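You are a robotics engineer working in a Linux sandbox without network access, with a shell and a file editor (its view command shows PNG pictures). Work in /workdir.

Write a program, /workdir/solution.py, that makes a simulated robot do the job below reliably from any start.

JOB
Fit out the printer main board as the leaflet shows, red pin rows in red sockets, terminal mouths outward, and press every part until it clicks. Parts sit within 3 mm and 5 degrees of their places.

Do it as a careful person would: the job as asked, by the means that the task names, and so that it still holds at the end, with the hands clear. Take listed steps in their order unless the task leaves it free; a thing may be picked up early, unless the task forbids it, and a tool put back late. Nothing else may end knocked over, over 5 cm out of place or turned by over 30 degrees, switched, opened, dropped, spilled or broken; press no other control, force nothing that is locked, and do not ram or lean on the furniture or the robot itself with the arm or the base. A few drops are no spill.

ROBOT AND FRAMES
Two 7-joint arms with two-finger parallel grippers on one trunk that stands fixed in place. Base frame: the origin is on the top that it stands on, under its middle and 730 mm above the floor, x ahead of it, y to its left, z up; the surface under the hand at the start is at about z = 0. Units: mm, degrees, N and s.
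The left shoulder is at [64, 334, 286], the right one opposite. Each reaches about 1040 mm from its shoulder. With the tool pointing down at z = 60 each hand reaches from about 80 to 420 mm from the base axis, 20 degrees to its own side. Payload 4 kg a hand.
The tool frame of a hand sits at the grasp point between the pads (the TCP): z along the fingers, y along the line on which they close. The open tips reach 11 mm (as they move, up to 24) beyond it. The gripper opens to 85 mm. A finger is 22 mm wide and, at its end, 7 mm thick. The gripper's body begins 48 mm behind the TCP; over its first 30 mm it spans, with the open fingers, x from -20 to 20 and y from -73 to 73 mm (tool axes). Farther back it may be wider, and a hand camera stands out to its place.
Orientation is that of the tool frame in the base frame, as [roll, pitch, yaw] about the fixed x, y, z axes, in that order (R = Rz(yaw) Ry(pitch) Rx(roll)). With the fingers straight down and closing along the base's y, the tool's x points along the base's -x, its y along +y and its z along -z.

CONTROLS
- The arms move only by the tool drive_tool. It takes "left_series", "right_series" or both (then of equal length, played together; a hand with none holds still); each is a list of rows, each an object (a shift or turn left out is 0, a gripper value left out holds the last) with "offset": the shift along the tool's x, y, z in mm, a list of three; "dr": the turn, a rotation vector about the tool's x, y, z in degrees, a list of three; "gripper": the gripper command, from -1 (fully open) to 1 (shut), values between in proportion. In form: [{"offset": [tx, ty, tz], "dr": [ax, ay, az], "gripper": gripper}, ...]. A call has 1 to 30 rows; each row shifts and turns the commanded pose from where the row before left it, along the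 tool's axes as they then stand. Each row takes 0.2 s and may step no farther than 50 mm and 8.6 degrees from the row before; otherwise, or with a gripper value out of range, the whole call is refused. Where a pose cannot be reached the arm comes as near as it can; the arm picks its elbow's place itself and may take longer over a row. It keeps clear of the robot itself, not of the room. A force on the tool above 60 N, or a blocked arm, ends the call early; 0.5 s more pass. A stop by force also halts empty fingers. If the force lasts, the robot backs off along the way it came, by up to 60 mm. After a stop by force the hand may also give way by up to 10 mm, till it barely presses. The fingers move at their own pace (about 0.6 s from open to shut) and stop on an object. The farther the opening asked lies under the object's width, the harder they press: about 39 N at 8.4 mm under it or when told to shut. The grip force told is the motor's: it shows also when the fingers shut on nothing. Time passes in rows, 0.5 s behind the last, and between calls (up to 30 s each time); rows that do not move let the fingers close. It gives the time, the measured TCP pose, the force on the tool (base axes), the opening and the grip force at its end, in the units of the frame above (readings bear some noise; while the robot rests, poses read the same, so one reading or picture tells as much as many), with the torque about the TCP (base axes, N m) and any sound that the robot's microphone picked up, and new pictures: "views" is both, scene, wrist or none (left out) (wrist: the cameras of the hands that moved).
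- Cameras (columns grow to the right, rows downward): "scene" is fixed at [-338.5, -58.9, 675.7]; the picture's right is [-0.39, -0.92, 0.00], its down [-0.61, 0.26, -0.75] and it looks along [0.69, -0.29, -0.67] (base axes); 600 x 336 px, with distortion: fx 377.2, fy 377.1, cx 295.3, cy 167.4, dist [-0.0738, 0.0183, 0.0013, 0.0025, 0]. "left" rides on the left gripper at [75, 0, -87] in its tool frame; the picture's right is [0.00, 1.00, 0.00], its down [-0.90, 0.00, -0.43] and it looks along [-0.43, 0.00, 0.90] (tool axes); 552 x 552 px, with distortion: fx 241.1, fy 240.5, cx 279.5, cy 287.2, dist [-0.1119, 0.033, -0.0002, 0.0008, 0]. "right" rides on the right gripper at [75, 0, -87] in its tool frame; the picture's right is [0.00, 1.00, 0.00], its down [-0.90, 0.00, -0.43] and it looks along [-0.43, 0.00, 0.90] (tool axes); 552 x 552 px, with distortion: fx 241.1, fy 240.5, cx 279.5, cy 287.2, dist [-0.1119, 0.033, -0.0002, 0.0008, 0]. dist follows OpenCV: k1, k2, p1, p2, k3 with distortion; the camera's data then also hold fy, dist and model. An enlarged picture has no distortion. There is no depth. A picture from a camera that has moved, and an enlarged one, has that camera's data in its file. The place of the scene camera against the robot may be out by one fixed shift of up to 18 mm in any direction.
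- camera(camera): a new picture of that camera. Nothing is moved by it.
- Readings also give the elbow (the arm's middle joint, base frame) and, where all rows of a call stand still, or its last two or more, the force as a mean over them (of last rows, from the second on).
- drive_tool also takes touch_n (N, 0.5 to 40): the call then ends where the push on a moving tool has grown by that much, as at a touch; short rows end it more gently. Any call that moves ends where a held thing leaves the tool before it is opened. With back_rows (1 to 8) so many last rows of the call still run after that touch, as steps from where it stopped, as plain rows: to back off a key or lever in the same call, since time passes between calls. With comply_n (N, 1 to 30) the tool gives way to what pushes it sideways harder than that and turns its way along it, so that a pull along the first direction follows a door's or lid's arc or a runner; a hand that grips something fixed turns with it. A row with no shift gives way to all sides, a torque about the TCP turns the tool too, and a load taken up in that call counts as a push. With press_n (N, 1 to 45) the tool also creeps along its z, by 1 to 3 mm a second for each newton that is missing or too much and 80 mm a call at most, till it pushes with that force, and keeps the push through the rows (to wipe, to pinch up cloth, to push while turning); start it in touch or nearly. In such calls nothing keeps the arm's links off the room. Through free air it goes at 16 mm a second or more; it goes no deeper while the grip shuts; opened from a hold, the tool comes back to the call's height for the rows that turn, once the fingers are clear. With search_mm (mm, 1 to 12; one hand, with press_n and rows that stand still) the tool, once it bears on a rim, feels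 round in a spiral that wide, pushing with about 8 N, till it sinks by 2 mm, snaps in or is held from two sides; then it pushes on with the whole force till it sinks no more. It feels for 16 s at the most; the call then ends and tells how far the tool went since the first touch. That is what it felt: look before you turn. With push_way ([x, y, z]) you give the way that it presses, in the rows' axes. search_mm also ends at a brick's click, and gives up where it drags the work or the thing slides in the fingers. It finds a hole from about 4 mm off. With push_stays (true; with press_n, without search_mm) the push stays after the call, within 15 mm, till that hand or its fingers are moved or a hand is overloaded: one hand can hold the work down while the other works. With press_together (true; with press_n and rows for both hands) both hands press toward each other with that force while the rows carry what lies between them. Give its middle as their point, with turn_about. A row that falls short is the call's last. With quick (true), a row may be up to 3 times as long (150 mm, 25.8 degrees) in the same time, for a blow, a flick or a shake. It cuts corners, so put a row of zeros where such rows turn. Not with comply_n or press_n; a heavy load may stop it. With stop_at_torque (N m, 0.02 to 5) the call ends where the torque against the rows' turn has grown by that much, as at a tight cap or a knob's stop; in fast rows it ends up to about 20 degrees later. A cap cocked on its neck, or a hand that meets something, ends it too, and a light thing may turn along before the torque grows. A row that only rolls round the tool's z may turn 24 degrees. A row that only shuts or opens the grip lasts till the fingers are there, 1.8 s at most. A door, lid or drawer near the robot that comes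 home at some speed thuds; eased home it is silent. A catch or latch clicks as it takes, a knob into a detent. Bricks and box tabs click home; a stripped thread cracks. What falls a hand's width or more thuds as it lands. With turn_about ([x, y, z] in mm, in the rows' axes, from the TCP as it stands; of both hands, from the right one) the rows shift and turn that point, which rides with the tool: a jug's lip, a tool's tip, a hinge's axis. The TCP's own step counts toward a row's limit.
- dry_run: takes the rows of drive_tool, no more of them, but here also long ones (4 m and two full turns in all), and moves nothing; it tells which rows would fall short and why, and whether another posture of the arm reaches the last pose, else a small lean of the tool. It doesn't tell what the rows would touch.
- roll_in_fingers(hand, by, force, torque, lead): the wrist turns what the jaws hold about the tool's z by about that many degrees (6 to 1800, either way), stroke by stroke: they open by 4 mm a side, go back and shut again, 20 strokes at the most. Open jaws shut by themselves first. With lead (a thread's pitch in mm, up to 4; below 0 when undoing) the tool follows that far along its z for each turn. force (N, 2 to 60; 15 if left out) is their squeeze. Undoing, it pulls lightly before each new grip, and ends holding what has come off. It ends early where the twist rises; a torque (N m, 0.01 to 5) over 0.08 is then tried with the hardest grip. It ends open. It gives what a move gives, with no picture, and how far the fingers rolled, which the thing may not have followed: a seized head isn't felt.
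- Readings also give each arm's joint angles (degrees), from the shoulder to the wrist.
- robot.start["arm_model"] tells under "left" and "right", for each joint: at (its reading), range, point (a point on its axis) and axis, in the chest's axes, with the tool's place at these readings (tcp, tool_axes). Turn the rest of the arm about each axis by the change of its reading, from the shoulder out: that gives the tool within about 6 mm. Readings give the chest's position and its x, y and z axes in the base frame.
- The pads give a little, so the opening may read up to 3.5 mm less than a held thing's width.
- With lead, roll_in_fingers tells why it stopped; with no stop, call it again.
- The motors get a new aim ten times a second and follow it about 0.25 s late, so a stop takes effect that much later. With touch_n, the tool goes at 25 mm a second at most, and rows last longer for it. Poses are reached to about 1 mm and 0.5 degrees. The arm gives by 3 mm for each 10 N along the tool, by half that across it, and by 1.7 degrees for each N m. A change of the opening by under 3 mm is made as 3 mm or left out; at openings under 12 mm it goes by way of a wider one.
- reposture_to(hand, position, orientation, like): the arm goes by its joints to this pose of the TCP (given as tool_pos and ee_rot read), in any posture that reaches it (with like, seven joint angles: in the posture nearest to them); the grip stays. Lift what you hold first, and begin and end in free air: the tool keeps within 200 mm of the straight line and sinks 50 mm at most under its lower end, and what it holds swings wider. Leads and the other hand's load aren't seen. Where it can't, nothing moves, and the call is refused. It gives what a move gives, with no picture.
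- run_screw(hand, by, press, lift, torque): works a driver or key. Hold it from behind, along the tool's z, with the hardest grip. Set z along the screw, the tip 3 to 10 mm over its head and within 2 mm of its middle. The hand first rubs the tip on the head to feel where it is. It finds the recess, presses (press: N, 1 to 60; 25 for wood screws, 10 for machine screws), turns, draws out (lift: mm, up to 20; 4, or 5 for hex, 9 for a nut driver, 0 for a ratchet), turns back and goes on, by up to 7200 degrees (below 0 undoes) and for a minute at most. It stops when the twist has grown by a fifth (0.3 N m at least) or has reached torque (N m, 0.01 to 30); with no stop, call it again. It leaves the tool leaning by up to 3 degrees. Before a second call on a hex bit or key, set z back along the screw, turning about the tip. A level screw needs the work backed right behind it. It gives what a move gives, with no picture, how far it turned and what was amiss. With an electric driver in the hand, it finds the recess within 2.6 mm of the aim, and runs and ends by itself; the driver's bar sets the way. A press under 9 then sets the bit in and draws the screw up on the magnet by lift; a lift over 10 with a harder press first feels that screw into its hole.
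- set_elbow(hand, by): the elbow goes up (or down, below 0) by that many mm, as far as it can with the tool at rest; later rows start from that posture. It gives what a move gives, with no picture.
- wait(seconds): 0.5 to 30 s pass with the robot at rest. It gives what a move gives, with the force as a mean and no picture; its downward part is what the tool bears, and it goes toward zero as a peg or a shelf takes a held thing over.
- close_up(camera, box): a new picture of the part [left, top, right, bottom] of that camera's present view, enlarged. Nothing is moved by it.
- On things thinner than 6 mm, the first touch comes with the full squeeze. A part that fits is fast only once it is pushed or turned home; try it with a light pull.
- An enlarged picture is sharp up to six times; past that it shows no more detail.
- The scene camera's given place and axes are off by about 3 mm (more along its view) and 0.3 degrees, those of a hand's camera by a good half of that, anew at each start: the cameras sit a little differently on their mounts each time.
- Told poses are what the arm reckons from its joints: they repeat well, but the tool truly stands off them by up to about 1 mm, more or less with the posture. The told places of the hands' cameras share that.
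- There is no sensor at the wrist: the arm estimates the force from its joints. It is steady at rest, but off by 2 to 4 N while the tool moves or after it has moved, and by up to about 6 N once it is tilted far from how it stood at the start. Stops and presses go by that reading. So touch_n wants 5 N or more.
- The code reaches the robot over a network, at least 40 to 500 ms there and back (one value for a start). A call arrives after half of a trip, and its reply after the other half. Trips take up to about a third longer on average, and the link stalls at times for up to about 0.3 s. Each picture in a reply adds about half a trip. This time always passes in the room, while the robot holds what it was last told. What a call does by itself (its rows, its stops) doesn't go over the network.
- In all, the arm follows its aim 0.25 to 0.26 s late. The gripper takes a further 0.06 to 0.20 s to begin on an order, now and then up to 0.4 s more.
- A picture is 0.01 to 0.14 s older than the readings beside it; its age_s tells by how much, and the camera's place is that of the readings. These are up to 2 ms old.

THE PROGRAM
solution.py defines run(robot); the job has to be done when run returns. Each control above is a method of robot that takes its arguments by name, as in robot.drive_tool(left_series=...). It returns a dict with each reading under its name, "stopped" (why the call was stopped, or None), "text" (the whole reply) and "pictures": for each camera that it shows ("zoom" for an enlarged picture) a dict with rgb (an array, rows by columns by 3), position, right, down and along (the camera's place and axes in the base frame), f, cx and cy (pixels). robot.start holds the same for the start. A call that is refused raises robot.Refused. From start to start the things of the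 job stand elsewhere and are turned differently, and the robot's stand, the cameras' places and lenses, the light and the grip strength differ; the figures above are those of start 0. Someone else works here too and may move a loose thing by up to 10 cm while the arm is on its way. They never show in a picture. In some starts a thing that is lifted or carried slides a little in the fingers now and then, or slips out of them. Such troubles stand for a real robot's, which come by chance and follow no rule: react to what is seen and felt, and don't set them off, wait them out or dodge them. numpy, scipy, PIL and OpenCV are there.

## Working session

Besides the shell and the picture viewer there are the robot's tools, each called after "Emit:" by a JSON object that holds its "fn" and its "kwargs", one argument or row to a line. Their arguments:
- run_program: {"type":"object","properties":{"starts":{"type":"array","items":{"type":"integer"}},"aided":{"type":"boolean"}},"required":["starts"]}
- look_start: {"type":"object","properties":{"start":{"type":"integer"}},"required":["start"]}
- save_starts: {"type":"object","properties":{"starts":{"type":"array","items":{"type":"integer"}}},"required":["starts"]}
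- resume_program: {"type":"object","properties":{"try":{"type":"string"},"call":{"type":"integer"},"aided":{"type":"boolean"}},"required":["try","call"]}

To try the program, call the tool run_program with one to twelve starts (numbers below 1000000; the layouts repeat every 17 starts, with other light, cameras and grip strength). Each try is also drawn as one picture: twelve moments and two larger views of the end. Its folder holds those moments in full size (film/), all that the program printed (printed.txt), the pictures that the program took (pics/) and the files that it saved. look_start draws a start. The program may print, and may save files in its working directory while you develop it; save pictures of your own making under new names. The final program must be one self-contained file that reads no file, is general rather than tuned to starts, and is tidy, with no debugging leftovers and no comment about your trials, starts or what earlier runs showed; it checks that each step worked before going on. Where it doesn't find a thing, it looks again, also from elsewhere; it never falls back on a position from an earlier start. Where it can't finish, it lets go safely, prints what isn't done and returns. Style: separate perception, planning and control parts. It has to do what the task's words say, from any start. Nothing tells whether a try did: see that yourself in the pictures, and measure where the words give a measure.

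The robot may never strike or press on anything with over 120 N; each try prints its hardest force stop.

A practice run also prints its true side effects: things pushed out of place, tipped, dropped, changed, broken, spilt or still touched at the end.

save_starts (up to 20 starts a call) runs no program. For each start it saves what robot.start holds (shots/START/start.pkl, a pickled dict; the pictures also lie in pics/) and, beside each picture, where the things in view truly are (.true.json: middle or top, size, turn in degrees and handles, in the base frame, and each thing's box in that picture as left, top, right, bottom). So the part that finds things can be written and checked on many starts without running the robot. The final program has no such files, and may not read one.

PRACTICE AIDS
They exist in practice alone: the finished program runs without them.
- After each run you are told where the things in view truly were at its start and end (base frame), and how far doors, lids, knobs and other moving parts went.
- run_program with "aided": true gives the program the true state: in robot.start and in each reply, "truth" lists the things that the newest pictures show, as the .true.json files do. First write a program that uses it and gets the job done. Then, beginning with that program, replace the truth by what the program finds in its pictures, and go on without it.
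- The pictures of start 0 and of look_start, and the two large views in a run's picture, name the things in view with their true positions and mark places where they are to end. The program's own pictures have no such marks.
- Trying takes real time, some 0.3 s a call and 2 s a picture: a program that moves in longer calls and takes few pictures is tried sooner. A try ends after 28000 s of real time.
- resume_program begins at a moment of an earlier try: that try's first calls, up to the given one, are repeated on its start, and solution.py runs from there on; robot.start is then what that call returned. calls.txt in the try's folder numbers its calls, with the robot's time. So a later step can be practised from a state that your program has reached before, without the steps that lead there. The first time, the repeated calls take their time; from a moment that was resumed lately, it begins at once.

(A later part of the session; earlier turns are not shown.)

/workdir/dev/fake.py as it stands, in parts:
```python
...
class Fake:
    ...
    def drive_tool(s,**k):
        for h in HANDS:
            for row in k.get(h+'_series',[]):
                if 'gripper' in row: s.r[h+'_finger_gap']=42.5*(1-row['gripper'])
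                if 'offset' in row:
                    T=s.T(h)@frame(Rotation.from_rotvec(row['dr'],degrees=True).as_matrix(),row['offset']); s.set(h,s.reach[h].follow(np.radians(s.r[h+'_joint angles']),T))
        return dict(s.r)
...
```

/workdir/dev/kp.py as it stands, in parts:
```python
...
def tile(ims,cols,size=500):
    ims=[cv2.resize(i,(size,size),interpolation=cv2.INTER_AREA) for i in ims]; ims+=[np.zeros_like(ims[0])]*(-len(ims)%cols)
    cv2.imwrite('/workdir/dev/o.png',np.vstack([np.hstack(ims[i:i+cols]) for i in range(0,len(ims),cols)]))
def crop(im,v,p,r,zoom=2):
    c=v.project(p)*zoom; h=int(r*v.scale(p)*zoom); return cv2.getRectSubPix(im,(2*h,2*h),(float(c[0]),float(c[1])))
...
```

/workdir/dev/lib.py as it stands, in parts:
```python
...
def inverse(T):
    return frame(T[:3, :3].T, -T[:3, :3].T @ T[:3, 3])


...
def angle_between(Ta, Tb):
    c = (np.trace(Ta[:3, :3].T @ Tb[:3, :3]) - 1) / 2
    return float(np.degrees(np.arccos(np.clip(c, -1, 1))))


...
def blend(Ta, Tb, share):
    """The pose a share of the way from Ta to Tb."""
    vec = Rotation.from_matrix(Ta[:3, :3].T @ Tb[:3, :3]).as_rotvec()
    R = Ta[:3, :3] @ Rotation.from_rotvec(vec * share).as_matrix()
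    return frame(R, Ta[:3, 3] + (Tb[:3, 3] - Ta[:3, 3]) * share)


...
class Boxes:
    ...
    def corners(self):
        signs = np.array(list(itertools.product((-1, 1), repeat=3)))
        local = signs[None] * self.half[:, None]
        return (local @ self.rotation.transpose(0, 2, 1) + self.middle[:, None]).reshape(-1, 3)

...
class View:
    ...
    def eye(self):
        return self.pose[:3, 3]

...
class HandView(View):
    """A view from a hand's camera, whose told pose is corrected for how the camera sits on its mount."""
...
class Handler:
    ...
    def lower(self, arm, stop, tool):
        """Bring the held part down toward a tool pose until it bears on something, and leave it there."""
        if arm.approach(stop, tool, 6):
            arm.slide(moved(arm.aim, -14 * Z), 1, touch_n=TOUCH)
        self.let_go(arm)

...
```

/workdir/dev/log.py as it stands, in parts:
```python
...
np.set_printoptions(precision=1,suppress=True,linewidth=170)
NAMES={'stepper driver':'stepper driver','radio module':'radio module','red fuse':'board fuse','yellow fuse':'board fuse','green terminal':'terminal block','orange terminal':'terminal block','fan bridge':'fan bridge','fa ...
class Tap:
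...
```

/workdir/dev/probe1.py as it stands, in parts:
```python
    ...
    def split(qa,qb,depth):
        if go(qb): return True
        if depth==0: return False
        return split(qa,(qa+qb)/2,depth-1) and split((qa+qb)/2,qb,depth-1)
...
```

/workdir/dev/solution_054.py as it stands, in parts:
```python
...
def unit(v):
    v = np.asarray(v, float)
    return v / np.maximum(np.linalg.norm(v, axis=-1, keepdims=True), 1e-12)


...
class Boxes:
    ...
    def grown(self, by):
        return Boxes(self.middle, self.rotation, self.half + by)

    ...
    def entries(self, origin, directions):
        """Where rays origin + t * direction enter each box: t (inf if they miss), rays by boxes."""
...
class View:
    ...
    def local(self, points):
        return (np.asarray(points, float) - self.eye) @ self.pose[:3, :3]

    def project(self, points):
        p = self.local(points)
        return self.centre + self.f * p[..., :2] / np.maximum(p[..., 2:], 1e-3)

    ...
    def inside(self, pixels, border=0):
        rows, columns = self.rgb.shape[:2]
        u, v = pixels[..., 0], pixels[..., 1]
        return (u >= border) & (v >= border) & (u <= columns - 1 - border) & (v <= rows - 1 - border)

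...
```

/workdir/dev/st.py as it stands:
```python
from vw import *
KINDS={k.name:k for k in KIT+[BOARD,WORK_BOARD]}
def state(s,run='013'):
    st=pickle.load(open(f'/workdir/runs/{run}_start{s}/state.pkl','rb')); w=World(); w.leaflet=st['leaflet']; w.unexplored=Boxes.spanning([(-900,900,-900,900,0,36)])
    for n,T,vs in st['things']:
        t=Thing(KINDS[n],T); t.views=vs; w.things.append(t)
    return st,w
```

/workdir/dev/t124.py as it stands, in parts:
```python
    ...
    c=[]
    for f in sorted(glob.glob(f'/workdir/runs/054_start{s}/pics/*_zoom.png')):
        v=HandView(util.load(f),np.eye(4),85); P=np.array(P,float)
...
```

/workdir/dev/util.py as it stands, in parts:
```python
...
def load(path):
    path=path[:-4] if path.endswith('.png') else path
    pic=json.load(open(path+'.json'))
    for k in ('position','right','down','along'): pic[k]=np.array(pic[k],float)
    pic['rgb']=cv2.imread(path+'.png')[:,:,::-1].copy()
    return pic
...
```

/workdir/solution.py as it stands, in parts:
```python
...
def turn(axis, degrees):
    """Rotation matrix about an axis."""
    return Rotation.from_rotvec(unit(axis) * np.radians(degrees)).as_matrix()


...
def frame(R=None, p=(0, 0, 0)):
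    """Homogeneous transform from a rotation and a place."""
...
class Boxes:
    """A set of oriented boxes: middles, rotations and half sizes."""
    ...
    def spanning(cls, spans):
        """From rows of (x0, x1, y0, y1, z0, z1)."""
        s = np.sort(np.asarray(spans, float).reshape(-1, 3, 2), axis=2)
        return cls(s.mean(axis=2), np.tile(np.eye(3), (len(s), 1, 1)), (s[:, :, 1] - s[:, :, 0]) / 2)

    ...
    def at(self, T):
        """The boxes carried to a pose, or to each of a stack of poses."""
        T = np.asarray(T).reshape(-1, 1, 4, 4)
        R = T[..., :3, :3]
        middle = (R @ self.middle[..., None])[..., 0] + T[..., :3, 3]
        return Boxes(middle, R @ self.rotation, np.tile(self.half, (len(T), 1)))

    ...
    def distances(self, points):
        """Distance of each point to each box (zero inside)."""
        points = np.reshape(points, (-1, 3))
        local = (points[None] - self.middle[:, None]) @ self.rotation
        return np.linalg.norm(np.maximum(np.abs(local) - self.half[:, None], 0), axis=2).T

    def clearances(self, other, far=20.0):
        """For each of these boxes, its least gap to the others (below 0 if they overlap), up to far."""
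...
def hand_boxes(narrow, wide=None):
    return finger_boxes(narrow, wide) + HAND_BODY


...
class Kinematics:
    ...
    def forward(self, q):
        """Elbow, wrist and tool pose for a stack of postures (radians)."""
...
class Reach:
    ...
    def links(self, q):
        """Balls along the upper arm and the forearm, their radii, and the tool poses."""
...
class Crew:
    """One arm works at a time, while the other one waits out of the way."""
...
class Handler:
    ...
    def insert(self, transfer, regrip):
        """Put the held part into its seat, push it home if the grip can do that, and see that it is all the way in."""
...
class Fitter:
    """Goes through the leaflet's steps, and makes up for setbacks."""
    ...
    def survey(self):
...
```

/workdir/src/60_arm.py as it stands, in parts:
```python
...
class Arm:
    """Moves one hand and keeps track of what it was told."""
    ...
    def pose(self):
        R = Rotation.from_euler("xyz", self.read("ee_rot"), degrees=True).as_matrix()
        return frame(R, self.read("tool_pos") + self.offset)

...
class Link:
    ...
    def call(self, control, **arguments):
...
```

View /workdir/dev/o1.png

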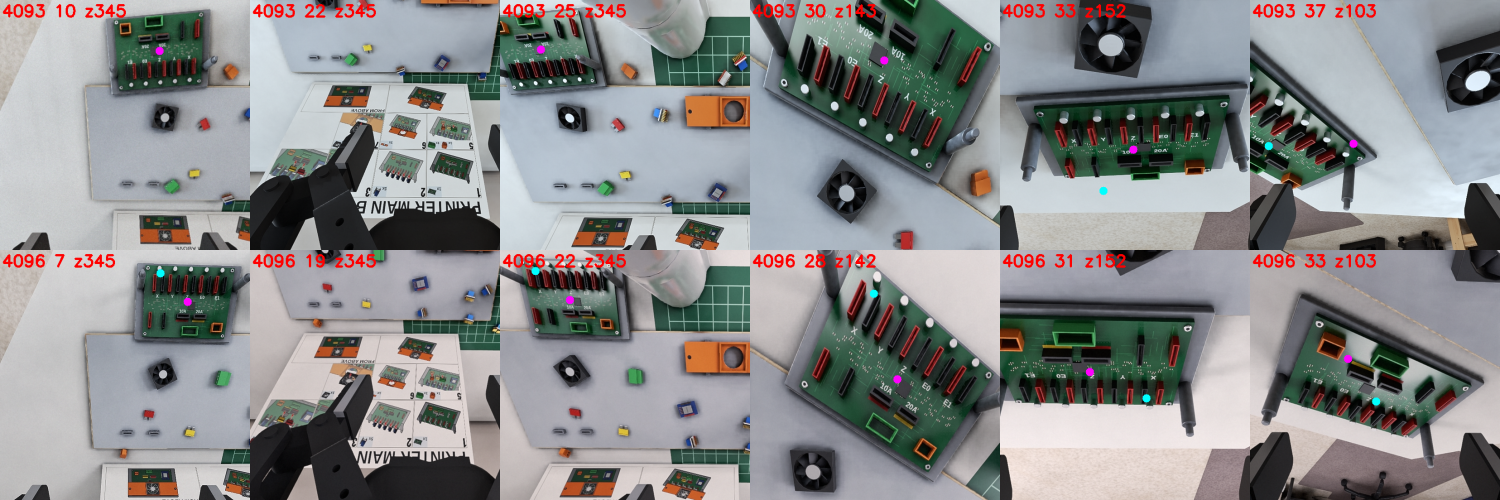

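View /workdir/dev/o.png

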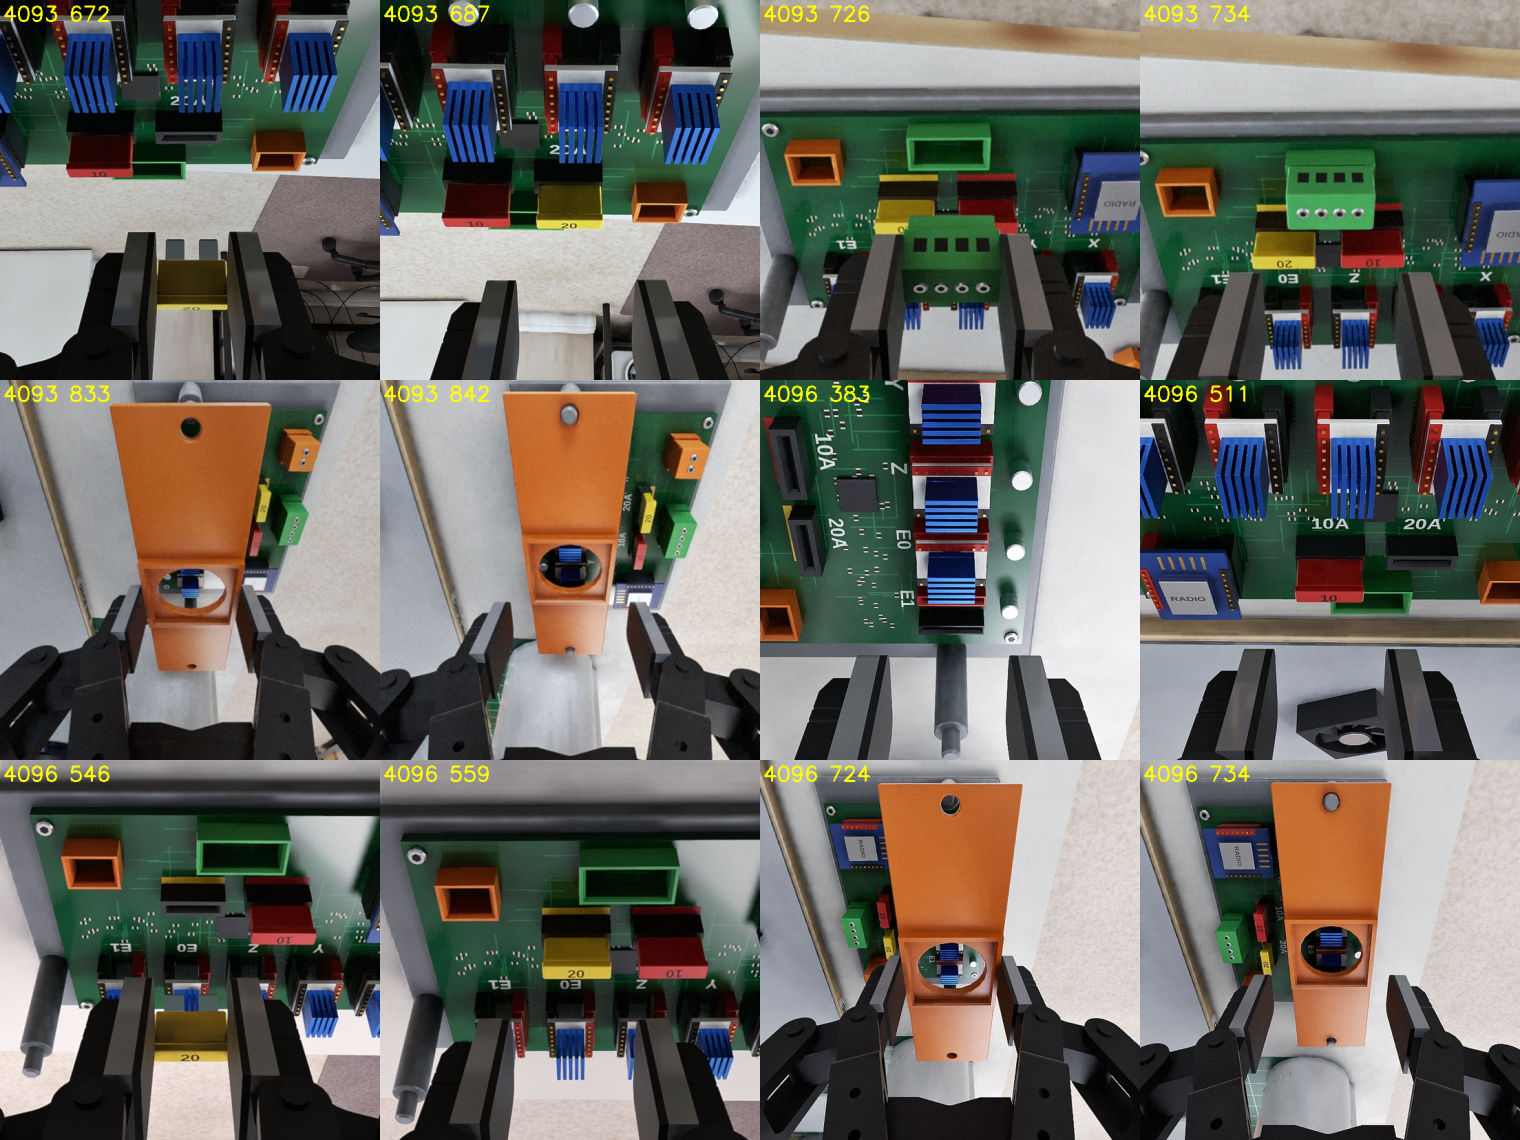

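```bash
cd /workdir; sed -n 1,75p src/60_arm.py; sed -n 1,53p src/65_crew.py; grep -n "def body" -A12 src/45_motion.py; grep -n "def limbs" -A14 src/45_motion.py
```

```text
# ======================================================================
# Control: one arm
# ======================================================================

GUARD = 9.0             # newtons that end a move which should touch nothing
TOUCH = 6.0             # newtons that tell a touch


class Setback(Exception):
    """A step did not go as planned; some things may have gone astray in it."""

    def __init__(self, message, *astray):
        super().__init__(message)
        self.astray = astray


class Arm:
    """Moves one hand and keeps track of what it was told."""

    def __init__(self, link, name):
        self.link, self.name = link, name
        start = link.robot.start
        self.reach = Reach(Kinematics(start["arm_model"][name], np.array(start["chest position"])))
        self.lens = start["pictures"][name]
        self.mount_error = np.eye(4)
        self.offsets = [np.zeros(3)]            # of the tool as its pictures tell it, from the tool as it reads
        self.aim = self.pose
        self.stop = None                        # the stop at which the hand is down among things
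        self.held = None                        # the part in the fingers
        self.grasp = self.hold = None           # its pose in the tool frame: as it was taken, and as it was last seen

    def body(self):
        """The hand with what it holds, in the tool frame."""
        boxes = hand_boxes(self.opening)
        return boxes + self.held.kind.solid.at(self.hold) if self.held else boxes

    def read(self, key):
        return self.link.readings[f"{self.name}_{key}"]

    @property
    def pose(self):
        R = Rotation.from_euler("xyz", self.read("ee_rot"), degrees=True).as_matrix()
        return frame(R, self.read("tool_pos") + self.offset)

    @property
    def offset(self):
        return np.mean(self.offsets[-8:], axis=0)

    @property
    def posture(self):
        return np.radians(self.read("joint angles"))

    @property
    def opening(self):
        return float(self.read("finger_gap"))

    @property
    def has_hold(self):
        """Whether something keeps the fingers apart, once they have been shut."""
        return self.opening > 1.5

    @property
    def force(self):
        return np.array(self.read("contact_force"), float)

    def drive(self, rows, **options):
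        return self.link.call("drive_tool", **{f"{self.name}_series": rows}, **options)["stopped"]

    def slide(self, T, step=20.0, **options):
        """Take the tool straight to a pose; gives the reason if it was stopped on the way."""
        count = int(np.ceil(max(distance_between(self.aim, T) / step, angle_between(self.aim, T) / 6, 1)))
        poses = [blend(self.aim, T, i / count) for i in range(count + 1)]
        changes = [inverse(a) @ b for a, b in zip(poses, poses[1:])]
        rows = [{"offset": D[:3, 3].tolist(), "dr": Rotation.from_matrix(D[:3, :3]).as_rotvec(degrees=True).tolist()}
                for D in changes]
# ======================================================================
# Control: the two arms together
# ======================================================================

class Crew:
    """One arm works at a time, while the other one waits out of the way."""

    def __init__(self, robot, world):
        self.link, self.world = Link(robot), world
        self.arms = {name: Arm(self.link, name) for name in HANDS}
        self.watch = None           # on the leaflet, once it has been found
        self.parked = {name: arm.reach.postures(PARKED[name], world.obstacles())[0][0] for name, arm in self.arms.items()}

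    def other(self, arm):
        return self.arms[HANDS[1 - HANDS.index(arm.name)]]

    def obstacles(self, arm, *without):
        """What an arm has to keep clear of once the other one is parked."""
        other = self.other(arm)
        return self.world.obstacles(*without) + other.reach.body(other.posture if self.is_parked(other) else self.parked[other.name])

    def is_parked(self, arm):
        return np.abs(arm.posture - self.parked[arm.name]).max() < np.radians(8)

    def park(self, arm):
        if not self.is_parked(arm):
            self.move(arm, self.parked[arm.name])

    def rise(self, arm):
        """From its start, take a hand over the leaflet, away from the wall and up above the things on the bench."""
        x, y, z = arm.aim[:3, 3]
        share = 190 / max(BENCH[:3, 1] @ (x, y, 0), 190)
        for place in ((x, y, max(z, LEAFLET_CLEAR_AT)), (x * share, y * share, max(z, SURVEY_HEIGHT))):
            if np.linalg.norm(place - arm.aim[:3, 3]) > 1:
                arm.slide(frame(arm.aim[:3, :3], place), 30)

    def move(self, arm, posture):
        other = self.other(arm)
        obstacles = self.world.obstacles(arm.held) + self.world.unexplored + other.reach.body(other.posture)
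        way = arm.reach.path(arm.posture, posture, obstacles, arm.body())
        if way is None:
            ends = arm.posture, self.parked[arm.name], posture
            legs = [arm.reach.path(a, b, obstacles, arm.body()) for a, b in zip(ends, ends[1:])]
            if not all(legs):
                raise Setback(f"no free way for the {arm.name} arm")
            way = legs[0] + legs[1]
        for q in way:
            arm.swing(q)

    def travel(self, arm, posture):
        self.park(self.other(arm))
        self.move(arm, posture)

43:    def body(self, q):
44-        """The whole arm at one posture, as an obstacle for the other one."""
45-        return self.limbs(q) + hand_boxes(FULL_OPENING).at(self.kin.forward(q)[2]).grown(20)
46-
47-    def slack(self, q, obstacles):
48-        """How much more room than they need the links have from the obstacles, and the hand from its own arm."""
49-        balls, radii, T = self.links(q)
50-        room = obstacles.distances(balls).min(axis=1).reshape(len(q), -1) - radii
51-        own = self.base.distances(balls[:, 6:]).min(axis=1).reshape(len(q), -1) - radii[6:]
52-        hand = HAND_BALLS[:, :3] @ T[:, :3, :3].transpose(0, 2, 1) + T[:, None, :3, 3]
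53-        fold = (np.linalg.norm(hand[:, :, None] - balls[:, None, :4], axis=3)
54-                - HAND_BALLS[:, 3, None] - radii[:4]).min(axis=(1, 2))
55-        return np.minimum(np.minimum(room.min(axis=1), own.min(axis=1)) - TRAVEL_MARGIN, fold - 5)
37:    def limbs(self, q):
38-        """Boxes around the arm without its hand, at one posture."""
39-        (elbow,), (wrist,), _ = self.kin.forward(q)
40-        return sum((Boxes.column(0, 0, radius, 20 - radius, np.linalg.norm(b - a) + 70).at(frame(aligning(Z, b - a), a))
41-                    for a, b, radius in ((self.kin.shoulder, elbow, 52), (elbow, wrist, 75))), self.base)
42-
43-    def body(self, q):
44-        """The whole arm at one posture, as an obstacle for the other one."""
45-        return self.limbs(q) + hand_boxes(FULL_OPENING).at(self.kin.forward(q)[2]).grown(20)
46-
47-    def slack(self, q, obstacles):
48-        """How much more room than they need the links have from the obstacles, and the hand from its own arm."""
49-        balls, radii, T = self.links(q)
50-        room = obstacles.distances(balls).min(axis=1).reshape(len(q), -1) - radii
51-        own = self.base.distances(balls[:, 6:]).min(axis=1).reshape(len(q), -1) - radii[6:]
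```

```bash
cd /workdir; sed -n '/def swing/,/^    def [a-z_]*(self/p' src/60_arm.py | head -30; cat > dev/stub_mv.py <<'E'
import sys; sys.path.insert(0,'/workdir/dev')
from log import *
class Done(BaseException): pass
def run(robot):
    f=Fitter(robot); c=f.crew; looks=[0]
    def board(r): return next((t for t in r.get('truth') or [] if t['name']=='printer main board'),None)
    b0=board(robot.start)
    room=Boxes.spanning([(-88,88,-60,60,-33,34)]).at(frame(turn(Z,b0['yaw']),b0['centre']))
    swing0,look0=Arm.swing,Crew.look
    def swing(arm,q,*a,**k):
        if looks[0]!=3 or arm.name!='left': return swing0(arm,q,*a,**k)
        q0=arm.posture; n=int(np.ceil(np.degrees(np.abs(q-q0).max())/30))
        for i in range(1,n+1):
            qa,qb=arm.posture,q0+(q-q0)*i/n
            path=[qa+(qb-qa)*s for s in np.linspace(0,1,12)]
            gap=min(hand_boxes(85).at(arm.reach.kin.forward(p)[2]).clearances(room,300).min() for p in path)
            link=min((room.distances(arm.reach.links(p[None])[0])[:,0]-arm.reach.links(p[None])[1]).min() for p in path)
            swing0(arm,qb); F=arm.force
            b=board(c.link.call('camera',camera='left')) or board(c.link.call('camera',camera='scene'))
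            print('tcp',arm.pose[:3,3].round(),'hand gap %.0f links %.0f'%(gap,link),'F',F,'board',b and b['centre'])
    def look(crew,*a,**k):
        looks[0]+=1
        if looks[0]==4: raise Done()
        return look0(crew,*a,**k)
    Arm.swing,Crew.look=swing,look
    try: f.survey()
    except Done: pass
E
cp dev/stub_mv.py solution.py
```

```text
    def swing(self, q, halvings=3):
        """Go to a posture by the joints; where the robot refuses that in one go, by halves."""
        T = self.reach.kin.forward(q)[2][0]
        orientation = Rotation.from_matrix(T[:3, :3]).as_euler("xyz", degrees=True)
        try:
            reply = self.link.call("reposture_to", hand=self.name, position=(T[:3, 3] - self.offset).tolist(),
                                   orientation=orientation.tolist(), like=np.degrees(q).tolist())
        except Setback:
            reply = None
        if reply is None and halvings:
            for goal in ((self.posture + q) / 2, q):
                self.swing(goal, halvings - 1)
            return
        stopped = reply["stopped"] if reply else self.slide(T)
        self.aim = T
        if stopped or distance_between(self.pose, T) > 5:
            self.aim = self.pose
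            raise Setback(f"a move of the {self.name} arm ended early: {(stopped or 'it fell short').split(';')[0]}")

    def set_opening(self, opening):
```

Emit:
{"fn": "run_program", "kwargs": {
  "starts": [4093,4096],
  "aided": true
}}

```text
start 4093: the program ran to its end; ended at 60 s after 34 calls; force stops 0; side effects: none; picture: runs/055_start4093/film.png
truly, at the start (base frame, mm): printer main board middle [234.0, -451.0, 33.0], turned -41.0 degrees; stepper driver middle [165.0, 12.0, 11.0], turned 44.0 degrees; stepper driver middle [303.0, -151.0, 19.0], turned 64.0 degrees; stepper driver middle [178.0, -263.0, 19.0], turned -67.0 degrees; radio module middle [215.0, -92.0, 19.0], turned -78.0 degrees; board fuse middle [250.0, -308.0, 14.0], turned -102.0 degrees; board fuse middle [320.0, -243.0, 14.0], turned -39.0 degrees; terminal block middle [368.0, -256.0, 19.0], turned 2.0 degrees; terminal block middle [165.0, -344.0, 7.0], turned -177.0 degrees; fan bridge middle [85.0, -176.0, 26.0], turned -45.0 degrees; driver fan middle [293.0, -370.0, 19.0], turned -145.0 degrees; main board leaflet middle [422.0, -82.0, 133.0], turned -46.0 degrees; small work board middle [251.0, -244.0, 11.0], turned -45.0 degrees
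truly, at the end (base frame, mm): printer main board middle [234.0, -451.0, 33.0], turned -41.0 degrees; board fuse middle [250.0, -308.0, 14.0], turned -102.0 degrees; terminal block middle [368.0, -256.0, 19.0], turned 2.0 degrees; terminal block middle [165.0, -344.0, 7.0], turned -177.0 degrees; fan bridge middle [85.0, -176.0, 26.0], turned -45.0 degrees; driver fan middle [293.0, -370.0, 19.0], turned -145.0 degrees; small work board middle [251.0, -244.0, 11.0], turned -45.0 degrees; main board leaflet middle [422.0, -82.0, 133.0], turned -46.0 degrees
tcp [ 271. -394.  127.] hand gap 47 links 307 F [-1.7 -0.9  0.5] board [234.0, -451.0, 33.0]
tcp [ 255. -394.  115.] hand gap 34 links 285 F [-2.7 -0.9 -0.5] board [234.0, -451.0, 33.0]
tcp [ 239. -401.  103.] hand gap 22 links 265 F [-0.6 -0.4 -1.3] board [234.0, -451.0, 33.0]

start 4096: the program ran to its end; ended at 47 s after 27 calls; force stops 0; side effects: none; picture: runs/055_start4096/film.png
truly, at the start (base frame, mm): printer main board middle [203.0, -421.0, 33.0], turned 134.0 degrees; stepper driver middle [178.0, -31.0, 19.0], turned -152.0 degrees; stepper driver middle [105.0, -57.0, 19.0], turned -8.0 degrees; stepper driver middle [142.0, -74.0, 19.0], turned -147.0 degrees; stepper driver middle [252.0, -126.0, 19.0], turned -35.0 degrees; stepper driver middle [139.0, 45.0, 9.0], turned 112.0 degrees; radio module middle [206.0, -177.0, 19.0], turned -122.0 degrees; board fuse middle [372.0, -324.0, 14.0], turned -54.0 degrees; board fuse middle [334.0, -239.0, 14.0], turned 125.0 degrees; terminal block middle [228.0, -281.0, 19.0], turned 39.0 degrees; terminal block middle [469.0, -299.0, 12.0], turned 32.0 degrees; fan bridge middle [81.0, -180.0, 26.0], turned -45.0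 degrees; driver fan middle [302.0, -366.0, 19.0], turned -107.0 degrees; main board leaflet middle [443.0, -95.0, 133.0], turned -45.0 degrees; small work board middle [247.0, -247.0, 11.0], turned -45.0 degrees
truly, at the end (base frame, mm): printer main board middle [203.0, -421.0, 33.0], turned 134.0 degrees; board fuse middle [372.0, -324.0, 14.0], turned -54.0 degrees; board fuse middle [334.0, -239.0, 14.0], turned 125.0 degrees; terminal block middle [228.0, -281.0, 19.0], turned 39.0 degrees; terminal block middle [469.0, -299.0, 12.0], turned 32.0 degrees; fan bridge middle [81.0, -180.0, 26.0], turned -45.0 degrees; driver fan middle [302.0, -366.0, 19.0], turned -107.0 degrees; small work board middle [247.0, -247.0, 11.0], turned -45.0 degrees; main board leaflet middle [443.0, -95.0, 133.0], turned -45.0 degrees
tcp [ 224. -416.  103.] hand gap 22 links 264 F [-0.7 -0.4  2.5] board [203.0, -421.0, 33.0]
```

```bash
cd /workdir; cp dev/solution_054.py solution.py; for d in $(ls -d runs/*_start4093 runs/*_start4096 | grep -v 054_); do echo $d; cat $d/printed.txt; done
```

```text
runs/055_start4093
tcp [ 271. -394.  127.] hand gap 47 links 307 F [-1.7 -0.9  0.5] board [234.0, -451.0, 33.0]
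tcp [ 255. -394.  115.] hand gap 34 links 285 F [-2.7 -0.9 -0.5] board [234.0, -451.0, 33.0]
tcp [ 239. -401.  103.] hand gap 22 links 265 F [-0.6 -0.4 -1.3] board [234.0, -451.0, 33.0]
runs/055_start4096
tcp [ 224. -416.  103.] hand gap 22 links 264 F [-0.7 -0.4  2.5] board [203.0, -421.0, 33.0]
```

```bash
cd /workdir; cat > solution.py <<'E'
def run(robot):
    def board(r): return next((t['centre'] for t in r.get('truth') or [] if t['name']=='printer main board'),None)
    s=robot.start
    print('t',s['t'],'stopped',s.get('stopped'),'tcp',s['left_tool_pos'],'F',s['left_contact_force'],'board',board(s))
    print([l for l in s.get('text','').split('\n') if 'sound' in l.lower() or 'heard' in l.lower()])
    for _ in range(2):
        r=robot.camera(camera='left'); print('t',r['t'],'board',board(r)); robot.wait(seconds=1)
E
```

```text
(no output)
```

Emit:
{"fn": "resume_program", "kwargs": {
  "try": "054_start4096",
  "call": 26,
  "aided": true
}}

```text
start 4096: the program crashed; ended at 51 s after 1 calls; force stops 0; side effects: none; picture: runs/056_start4096/film.png
truly, at the start (base frame, mm): printer main board middle [203.0, -421.0, 33.0], turned 134.0 degrees; stepper driver middle [178.0, -31.0, 19.0], turned -152.0 degrees; stepper driver middle [105.0, -57.0, 19.0], turned -8.0 degrees; stepper driver middle [142.0, -74.0, 19.0], turned -147.0 degrees; stepper driver middle [252.0, -126.0, 19.0], turned -35.0 degrees; stepper driver middle [139.0, 45.0, 9.0], turned 112.0 degrees; radio module middle [206.0, -177.0, 19.0], turned -122.0 degrees; board fuse middle [372.0, -324.0, 14.0], turned -54.0 degrees; board fuse middle [334.0, -239.0, 14.0], turned 125.0 degrees; terminal block middle [228.0, -281.0, 19.0], turned 39.0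 degrees; terminal block middle [469.0, -299.0, 12.0], turned 32.0 degrees; fan bridge middle [81.0, -180.0, 26.0], turned -45.0 degrees; driver fan middle [302.0, -366.0, 19.0], turned -107.0 degrees; main board leaflet middle [443.0, -95.0, 133.0], turned -45.0 degrees; small work board middle [247.0, -247.0, 11.0], turned -45.0 degrees
truly, at the end (base frame, mm): printer main board middle [208.0, -470.0, 27.0], turned 136.0 degrees; board fuse middle [372.0, -324.0, 14.0], turned -54.0 degrees; board fuse middle [334.0, -239.0, 14.0], turned 125.0 degrees; terminal block middle [228.0, -281.0, 19.0], turned 39.0 degrees; terminal block middle [469.0, -299.0, 12.0], turned 32.0 degrees; fan bridge middle [81.0, -180.0, 26.0], turned -45.0 degrees; driver fan middle [302.0, -366.0, 19.0], turned -107.0 degrees; small work board middle [247.0, -247.0, 11.0], turned -45.0 degrees; main board leaflet middle [443.0, -95.0, 133.0], turned -45.0 degrees
t 50.5 stopped None tcp [225.1, -414.9, 102.8] F [-0.3, 0.1, 0.1] board [208.0, -470.0, 27.0]
[]
Traceback (most recent call last):
  File "solution.py", line 7, in run
    r=robot.camera(camera='left'); print('t',r['t'],'board',board(r)); robot.wait(seconds=1)
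                                             ~^^^^^
KeyError: 't'
```

Emit:
{"fn": "resume_program", "kwargs": {
  "try": "054_start4093",
  "call": 29,
  "aided": true
}}

```text
start 4093: the program crashed; ended at 59 s after 1 calls; force stops 0; side effects: none; picture: runs/057_start4093/film.png
truly, at the start (base frame, mm): printer main board middle [234.0, -451.0, 33.0], turned -41.0 degrees; stepper driver middle [165.0, 12.0, 11.0], turned 44.0 degrees; stepper driver middle [303.0, -151.0, 19.0], turned 64.0 degrees; stepper driver middle [178.0, -263.0, 19.0], turned -67.0 degrees; radio module middle [215.0, -92.0, 19.0], turned -78.0 degrees; board fuse middle [250.0, -308.0, 14.0], turned -102.0 degrees; board fuse middle [320.0, -243.0, 14.0], turned -39.0 degrees; terminal block middle [368.0, -256.0, 19.0], turned 2.0 degrees; terminal block middle [165.0, -344.0, 7.0], turned -177.0 degrees; fan bridge middle [85.0, -176.0, 26.0], turned -45.0 degrees; driver fan middle [293.0, -370.0, 19.0], turned -145.0 degrees; main board leaflet middle [422.0, -82.0, 133.0], turned -46.0 degrees; small work board middle [251.0, -244.0, 11.0], turned -45.0 degrees
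truly, at the end (base frame, mm): printer main board middle [165.0, -475.0, 27.0], turned -40.0 degrees; board fuse middle [250.0, -308.0, 14.0], turned -102.0 degrees; terminal block middle [368.0, -256.0, 19.0], turned 2.0 degrees; terminal block middle [165.0, -344.0, 7.0], turned -177.0 degrees; fan bridge middle [85.0, -176.0, 26.0], turned -45.0 degrees; driver fan middle [293.0, -370.0, 19.0], turned -145.0 degrees; small work board middle [251.0, -244.0, 11.0], turned -45.0 degrees; main board leaflet middle [422.0, -82.0, 133.0], turned -46.0 degrees
t 58.5 stopped None tcp [239.6, -401.5, 102.5] F [0.4, -0.2, -1.1] board [165.0, -475.0, 27.0]
[]
Traceback (most recent call last):
  File "solution.py", line 7, in run
    r=robot.camera(camera='left'); print('t',r['t'],'board',board(r)); robot.wait(seconds=1)
                                             ~^^^^^
KeyError: 't'
```

```bash
cd /workdir; cp dev/solution_054.py solution.py; for d in runs/05[6-7]_*; do echo $d; cat $d/printed.txt; done
```

```text
runs/056_start4096
t 50.5 stopped None tcp [225.1, -414.9, 102.8] F [-0.3, 0.1, 0.1] board [208.0, -470.0, 27.0]
[]
Traceback (most recent call last):
  File "solution.py", line 7, in run
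    r=robot.camera(camera='left'); print('t',r['t'],'board',board(r)); robot.wait(seconds=1)
                                             ~^^^^^
KeyError: 't'
runs/057_start4093
t 58.5 stopped None tcp [239.6, -401.5, 102.5] F [0.4, -0.2, -1.1] board [165.0, -475.0, 27.0]
[]
Traceback (most recent call last):
  File "solution.py", line 7, in run
    r=robot.camera(camera='left'); print('t',r['t'],'board',board(r)); robot.wait(seconds=1)
                                             ~^^^^^
KeyError: 't'
```

```bash
cd /workdir; cat > solution.py <<'E'
import sys; sys.path.insert(0,'/workdir/dev')
from log import *
import util
def run(robot):
    def board(r): return next((t['centre'] for t in r.get('truth') or [] if t['name']=='printer main board'),None)
    s=robot.start; R=Rotation.from_euler('xyz',s['left_ee_rot'],degrees=True).as_matrix(); A=frame(R,s['left_tool_pos'])
    pic='054_start4096/pics/033' if s['left_tool_pos'][0]<290 else '054_start4093/pics/037'
    B=HandView(util.load(f'/workdir/runs/{pic}_zoom.png'),np.eye(4),85).tool
    print('from',A[:3,3],'board',board(s))
    n=int(max(8,np.ceil(angle_between(A,B)/8))); P=[blend(A,B,i/n) for i in range(n+1)]
    for a,b in zip(P,P[1:]):
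        D=inverse(a)@b
        r=robot.drive_tool(left_series=[{'offset':D[:3,3].tolist(),'dr':Rotation.from_matrix(D[:3,:3]).as_rotvec(degrees=True).tolist()}],views='wrist')
        print(r['t'],r['left_tool_pos'],'lowest %.0f'%hand_boxes(85).at(b).corners()[:,2].min(),r['left_contact_force'],board(r))
E
```

```text
(no output)
```

Emit:
{"fn": "resume_program", "kwargs": {
  "try": "054_start4096",
  "call": 25,
  "aided": true
}}

```text
start 4096: the program ran to its end; ended at 56 s after 8 calls; force stops 0; side effects: none; picture: runs/058_start4096/film.png
truly, at the start (base frame, mm): printer main board middle [203.0, -421.0, 33.0], turned 134.0 degrees; stepper driver middle [178.0, -31.0, 19.0], turned -152.0 degrees; stepper driver middle [105.0, -57.0, 19.0], turned -8.0 degrees; stepper driver middle [142.0, -74.0, 19.0], turned -147.0 degrees; stepper driver middle [252.0, -126.0, 19.0], turned -35.0 degrees; stepper driver middle [139.0, 45.0, 9.0], turned 112.0 degrees; radio module middle [206.0, -177.0, 19.0], turned -122.0 degrees; board fuse middle [372.0, -324.0, 14.0], turned -54.0 degrees; board fuse middle [334.0, -239.0, 14.0], turned 125.0 degrees; terminal block middle [228.0, -281.0, 19.0], turned 39.0 degrees; terminal block middle [469.0, -299.0, 12.0], turned 32.0 degrees; fan bridge middle [81.0, -180.0, 26.0], turned -45.0 degrees; driver fan middle [302.0, -366.0, 19.0], turned -107.0 degrees; main board leaflet middle [443.0, -95.0, 133.0], turned -45.0 degrees; small work board middle [247.0, -247.0, 11.0], turned -45.0 degrees
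truly, at the end (base frame, mm): printer main board middle [208.0, -470.0, 27.0], turned 136.0 degrees; board fuse middle [372.0, -324.0, 14.0], turned -54.0 degrees; board fuse middle [334.0, -239.0, 14.0], turned 125.0 degrees; terminal block middle [228.0, -281.0, 19.0], turned 39.0 degrees; terminal block middle [469.0, -299.0, 12.0], turned 32.0 degrees; fan bridge middle [81.0, -180.0, 26.0], turned -45.0 degrees; driver fan middle [302.0, -366.0, 19.0], turned -107.0 degrees; small work board middle [247.0, -247.0, 11.0], turned -45.0 degrees; main board leaflet middle [443.0, -95.0, 133.0], turned -45.0 degrees
from [ 272.6 -387.6  152.1] board [203.0, -421.0, 33.0]
48.9 [267.3, -390.8, 145.4] lowest 132 [1.6, 0.4, -0.1] [203.0, -421.0, 33.0]
50.0 [261.4, -394.8, 140.2] lowest 126 [1.7, -0.5, 1.4] [203.0, -421.0, 33.0]
50.8 [255.6, -398.7, 134.4] lowest 120 [0.5, 1.4, 0.1] [203.0, -421.0, 33.0]
51.8 [248.6, -402.3, 128.6] lowest 113 [-0.1, 0.1, 0.5] [203.0, -421.0, 33.0]
52.9 [243.2, -405.3, 121.9] lowest 107 [0.0, -1.4, 0.2] [208.0, -470.0, 27.0]
53.7 [237.1, -408.7, 115.9] lowest 101 [-0.8, 0.2, -0.5] [208.0, -470.0, 27.0]
54.8 [231.3, -412.3, 109.6] lowest 95 [0.8, -0.5, 0.1] [208.0, -470.0, 27.0]
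55.8 [225.0, -415.7, 103.0] lowest 89 [0.5, -2.3, 0.4] [208.0, -470.0, 27.0]
```

Emit:
{"fn": "resume_program", "kwargs": {
  "try": "054_start4093",
  "call": 27,
  "aided": true
}}

```text
start 4093: the program ran to its end; ended at 65 s after 8 calls; force stops 0; side effects: none; picture: runs/059_start4093/film.png
truly, at the start (base frame, mm): printer main board middle [234.0, -451.0, 33.0], turned -41.0 degrees; stepper driver middle [165.0, 12.0, 11.0], turned 44.0 degrees; stepper driver middle [303.0, -151.0, 19.0], turned 64.0 degrees; stepper driver middle [178.0, -263.0, 19.0], turned -67.0 degrees; radio module middle [215.0, -92.0, 19.0], turned -78.0 degrees; board fuse middle [250.0, -308.0, 14.0], turned -102.0 degrees; board fuse middle [320.0, -243.0, 14.0], turned -39.0 degrees; terminal block middle [368.0, -256.0, 19.0], turned 2.0 degrees; terminal block middle [165.0, -344.0, 7.0], turned -177.0 degrees; fan bridge middle [85.0, -176.0, 26.0], turned -45.0 degrees; driver fan middle [293.0, -370.0, 19.0], turned -145.0 degrees; main board leaflet middle [422.0, -82.0, 133.0], turned -46.0 degrees; small work board middle [251.0, -244.0, 11.0], turned -45.0 degrees
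truly, at the end (base frame, mm): printer main board middle [165.0, -475.0, 27.0], turned -40.0 degrees; board fuse middle [250.0, -308.0, 14.0], turned -102.0 degrees; terminal block middle [368.0, -256.0, 19.0], turned 2.0 degrees; terminal block middle [165.0, -344.0, 7.0], turned -177.0 degrees; fan bridge middle [85.0, -176.0, 26.0], turned -45.0 degrees; driver fan middle [293.0, -370.0, 19.0], turned -145.0 degrees; small work board middle [251.0, -244.0, 11.0], turned -45.0 degrees; main board leaflet middle [422.0, -82.0, 133.0], turned -46.0 degrees
from [ 303.2 -374.7  151.6] board [234.0, -451.0, 33.0]
54.4 [294.7, -376.8, 145.5] lowest 131 [-2.2, -0.6, 0.4] [234.0, -451.0, 33.0]
55.6 [286.5, -380.9, 139.8] lowest 125 [1.0, -1.6, 0.2] [234.0, -451.0, 33.0]
56.9 [278.3, -384.3, 133.9] lowest 119 [0.0, -1.7, 0.0] [234.0, -451.0, 33.0]
58.8 [271.1, -386.8, 126.5] lowest 113 [-0.1, -0.1, -0.8] [234.0, -451.0, 33.0]
60.0 [263.4, -390.7, 121.6] lowest 107 [-0.8, -1.2, -0.3] [194.0, -465.0, 27.0]
61.9 [254.9, -394.4, 114.7] lowest 101 [-0.3, -2.3, 0.5] [165.0, -475.0, 27.0]
63.2 [246.3, -397.3, 109.1] lowest 94 [-1.1, -1.0, -1.2] [165.0, -475.0, 27.0]
64.6 [238.3, -400.9, 103.1] lowest 88 [-0.5, -0.5, -0.1] [165.0, -475.0, 27.0]
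```

```bash
cd /workdir; cp dev/solution_054.py solution.py; for d in runs/05[8-9]_*; do echo $d; cat $d/printed.txt; done
```

```text
runs/058_start4096
from [ 272.6 -387.6  152.1] board [203.0, -421.0, 33.0]
48.9 [267.3, -390.8, 145.4] lowest 132 [1.6, 0.4, -0.1] [203.0, -421.0, 33.0]
50.0 [261.4, -394.8, 140.2] lowest 126 [1.7, -0.5, 1.4] [203.0, -421.0, 33.0]
50.8 [255.6, -398.7, 134.4] lowest 120 [0.5, 1.4, 0.1] [203.0, -421.0, 33.0]
51.8 [248.6, -402.3, 128.6] lowest 113 [-0.1, 0.1, 0.5] [203.0, -421.0, 33.0]
52.9 [243.2, -405.3, 121.9] lowest 107 [0.0, -1.4, 0.2] [208.0, -470.0, 27.0]
53.7 [237.1, -408.7, 115.9] lowest 101 [-0.8, 0.2, -0.5] [208.0, -470.0, 27.0]
54.8 [231.3, -412.3, 109.6] lowest 95 [0.8, -0.5, 0.1] [208.0, -470.0, 27.0]
55.8 [225.0, -415.7, 103.0] lowest 89 [0.5, -2.3, 0.4] [208.0, -470.0, 27.0]
runs/059_start4093
from [ 303.2 -374.7  151.6] board [234.0, -451.0, 33.0]
54.4 [294.7, -376.8, 145.5] lowest 131 [-2.2, -0.6, 0.4] [234.0, -451.0, 33.0]
55.6 [286.5, -380.9, 139.8] lowest 125 [1.0, -1.6, 0.2] [234.0, -451.0, 33.0]
56.9 [278.3, -384.3, 133.9] lowest 119 [0.0, -1.7, 0.0] [234.0, -451.0, 33.0]
58.8 [271.1, -386.8, 126.5] lowest 113 [-0.1, -0.1, -0.8] [234.0, -451.0, 33.0]
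60.0 [263.4, -390.7, 121.6] lowest 107 [-0.8, -1.2, -0.3] [194.0, -465.0, 27.0]
61.9 [254.9, -394.4, 114.7] lowest 101 [-0.3, -2.3, 0.5] [165.0, -475.0, 27.0]
63.2 [246.3, -397.3, 109.1] lowest 94 [-1.1, -1.0, -1.2] [165.0, -475.0, 27.0]
64.6 [238.3, -400.9, 103.1] lowest 88 [-0.5, -0.5, -0.1] [165.0, -475.0, 27.0]
```

```bash
cd /workdir/dev; export OMP_NUM_THREADS=1; cat > t125.py <<'E'
from kp import *
import util,os
ims=[]
for d in sorted(glob.glob('/workdir/runs/054_start*')):
    f=sorted(glob.glob(d+'/pics/*_zoom.png'))[-1]; im=cv2.imread(f); cv2.putText(im,d[-4:],(4,44),0,1.5,(0,255,255),3); ims.append(im)
tile(ims,6,250); os.replace('o.png','o1.png')
ims=[]
for s,c,yaw in ((4093,(165,-480,24),-40),(4096,(208,-479,24),136)):
    for x in (-48,-24,0,24,48):
        P=np.array(c,float)+turn(Z,yaw)@[x,24,0]; best=None
        files=sorted(glob.glob(f'/workdir/runs/054_start{s}/pics/*_zoom.png'))
        for f in files:
            n=int(os.path.basename(f)[:3])
            if not (470 if s==4093 else 380)<n<(800 if s==4093 else 700): continue
            v=HandView(util.load(f),np.eye(4),40)
            if v.local(P)[2]>10 and v.inside(v.project(P),45) and not np.isfinite(v.fingers.grown(8).entries(v.eye,unit(P-v.eye)[None])).any(): best=(n,v)
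        n,v=best; im=cv2.resize(crop(v.rgb[:,:,::-1].copy(),v,P,22,1),(300,300)); cv2.putText(im,f'{s} x{x} #{n}',(4,20),0,0.65,(0,255,255),2); ims.append(im)
tile(ims,5,300)
E
python3 t125.py; cd ..; cmp solution.py dev/solution_054.py && echo same; grep -n -i -E "open\(|pickle|/workdir|truth|start [0-9]|debug|TODO" solution.py; grep -n "^import\|^from" solution.py; wc -l solution.py
```

```text
same
1950:        yield from ((LAST_RESORT, self.into_the_open(part, LAST_RESORT)) for part in parts)
1953:        yield from ((2.4 * LAST_RESORT, self.into_the_open(thing, 2.4 * LAST_RESORT)) for thing in neighbours)
2136:    def into_the_open(self, part, extra):
2:import contextlib
3:import functools
4:import heapq
5:import itertools
7:import cv2
8:import numpy as np
9:from scipy.spatial.transform import Rotation
3134 solution.pyTraceback (most recent call last):
  File "/workdir/dev/t125.py", line 17, in <module>
    n,v=best; im=cv2.resize(crop(v.rgb[:,:,::-1].copy(),v,P,22,1),(300,300)); cv2.putText(im,f'{s} x{x} #{n}',(4,20),0,0.65,(0,255,255),2); ims.append(im)
    ^^^
TypeError: cannot unpack non-iterable NoneType object
```

View /workdir/dev/o1.png

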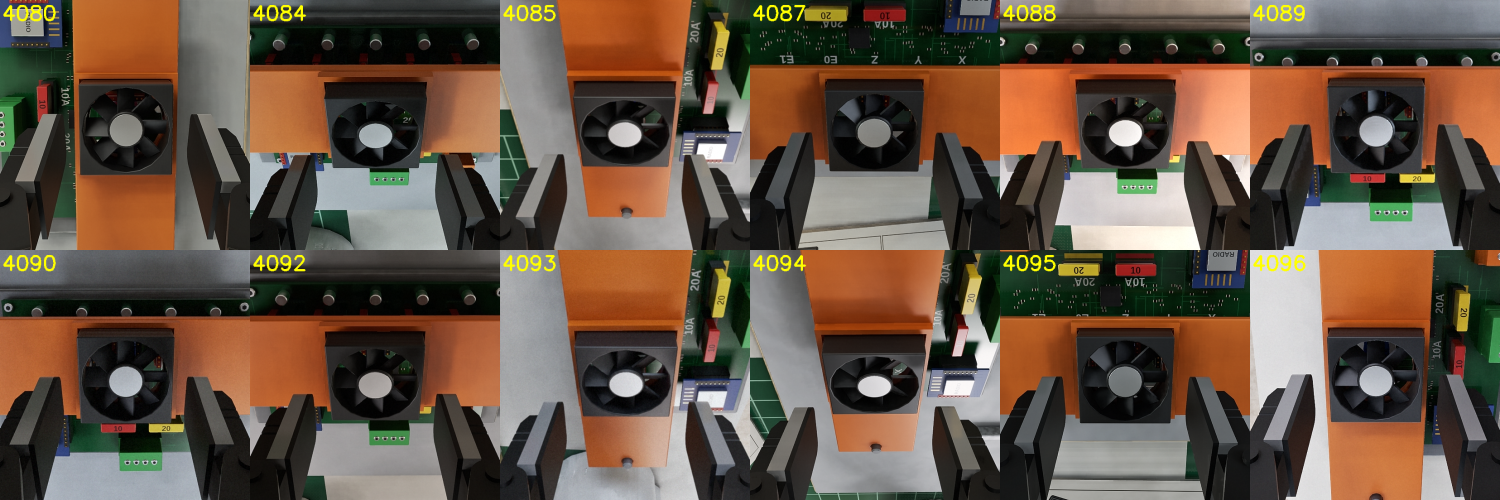

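View /workdir/dev/o.png

```text
The path /workdir/dev/o.png does not exist. Please provide a valid path.
```

```bash
cd /workdir/dev; export OMP_NUM_THREADS=1; sed -i 's/if not (470 if s==4093 else 380)<n</if not 120<n</' t125.py; python3 t125.py; ls -la o.png
```

```text
-rw-r--r-- 1 agent agent 1226423 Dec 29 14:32 o.png
```

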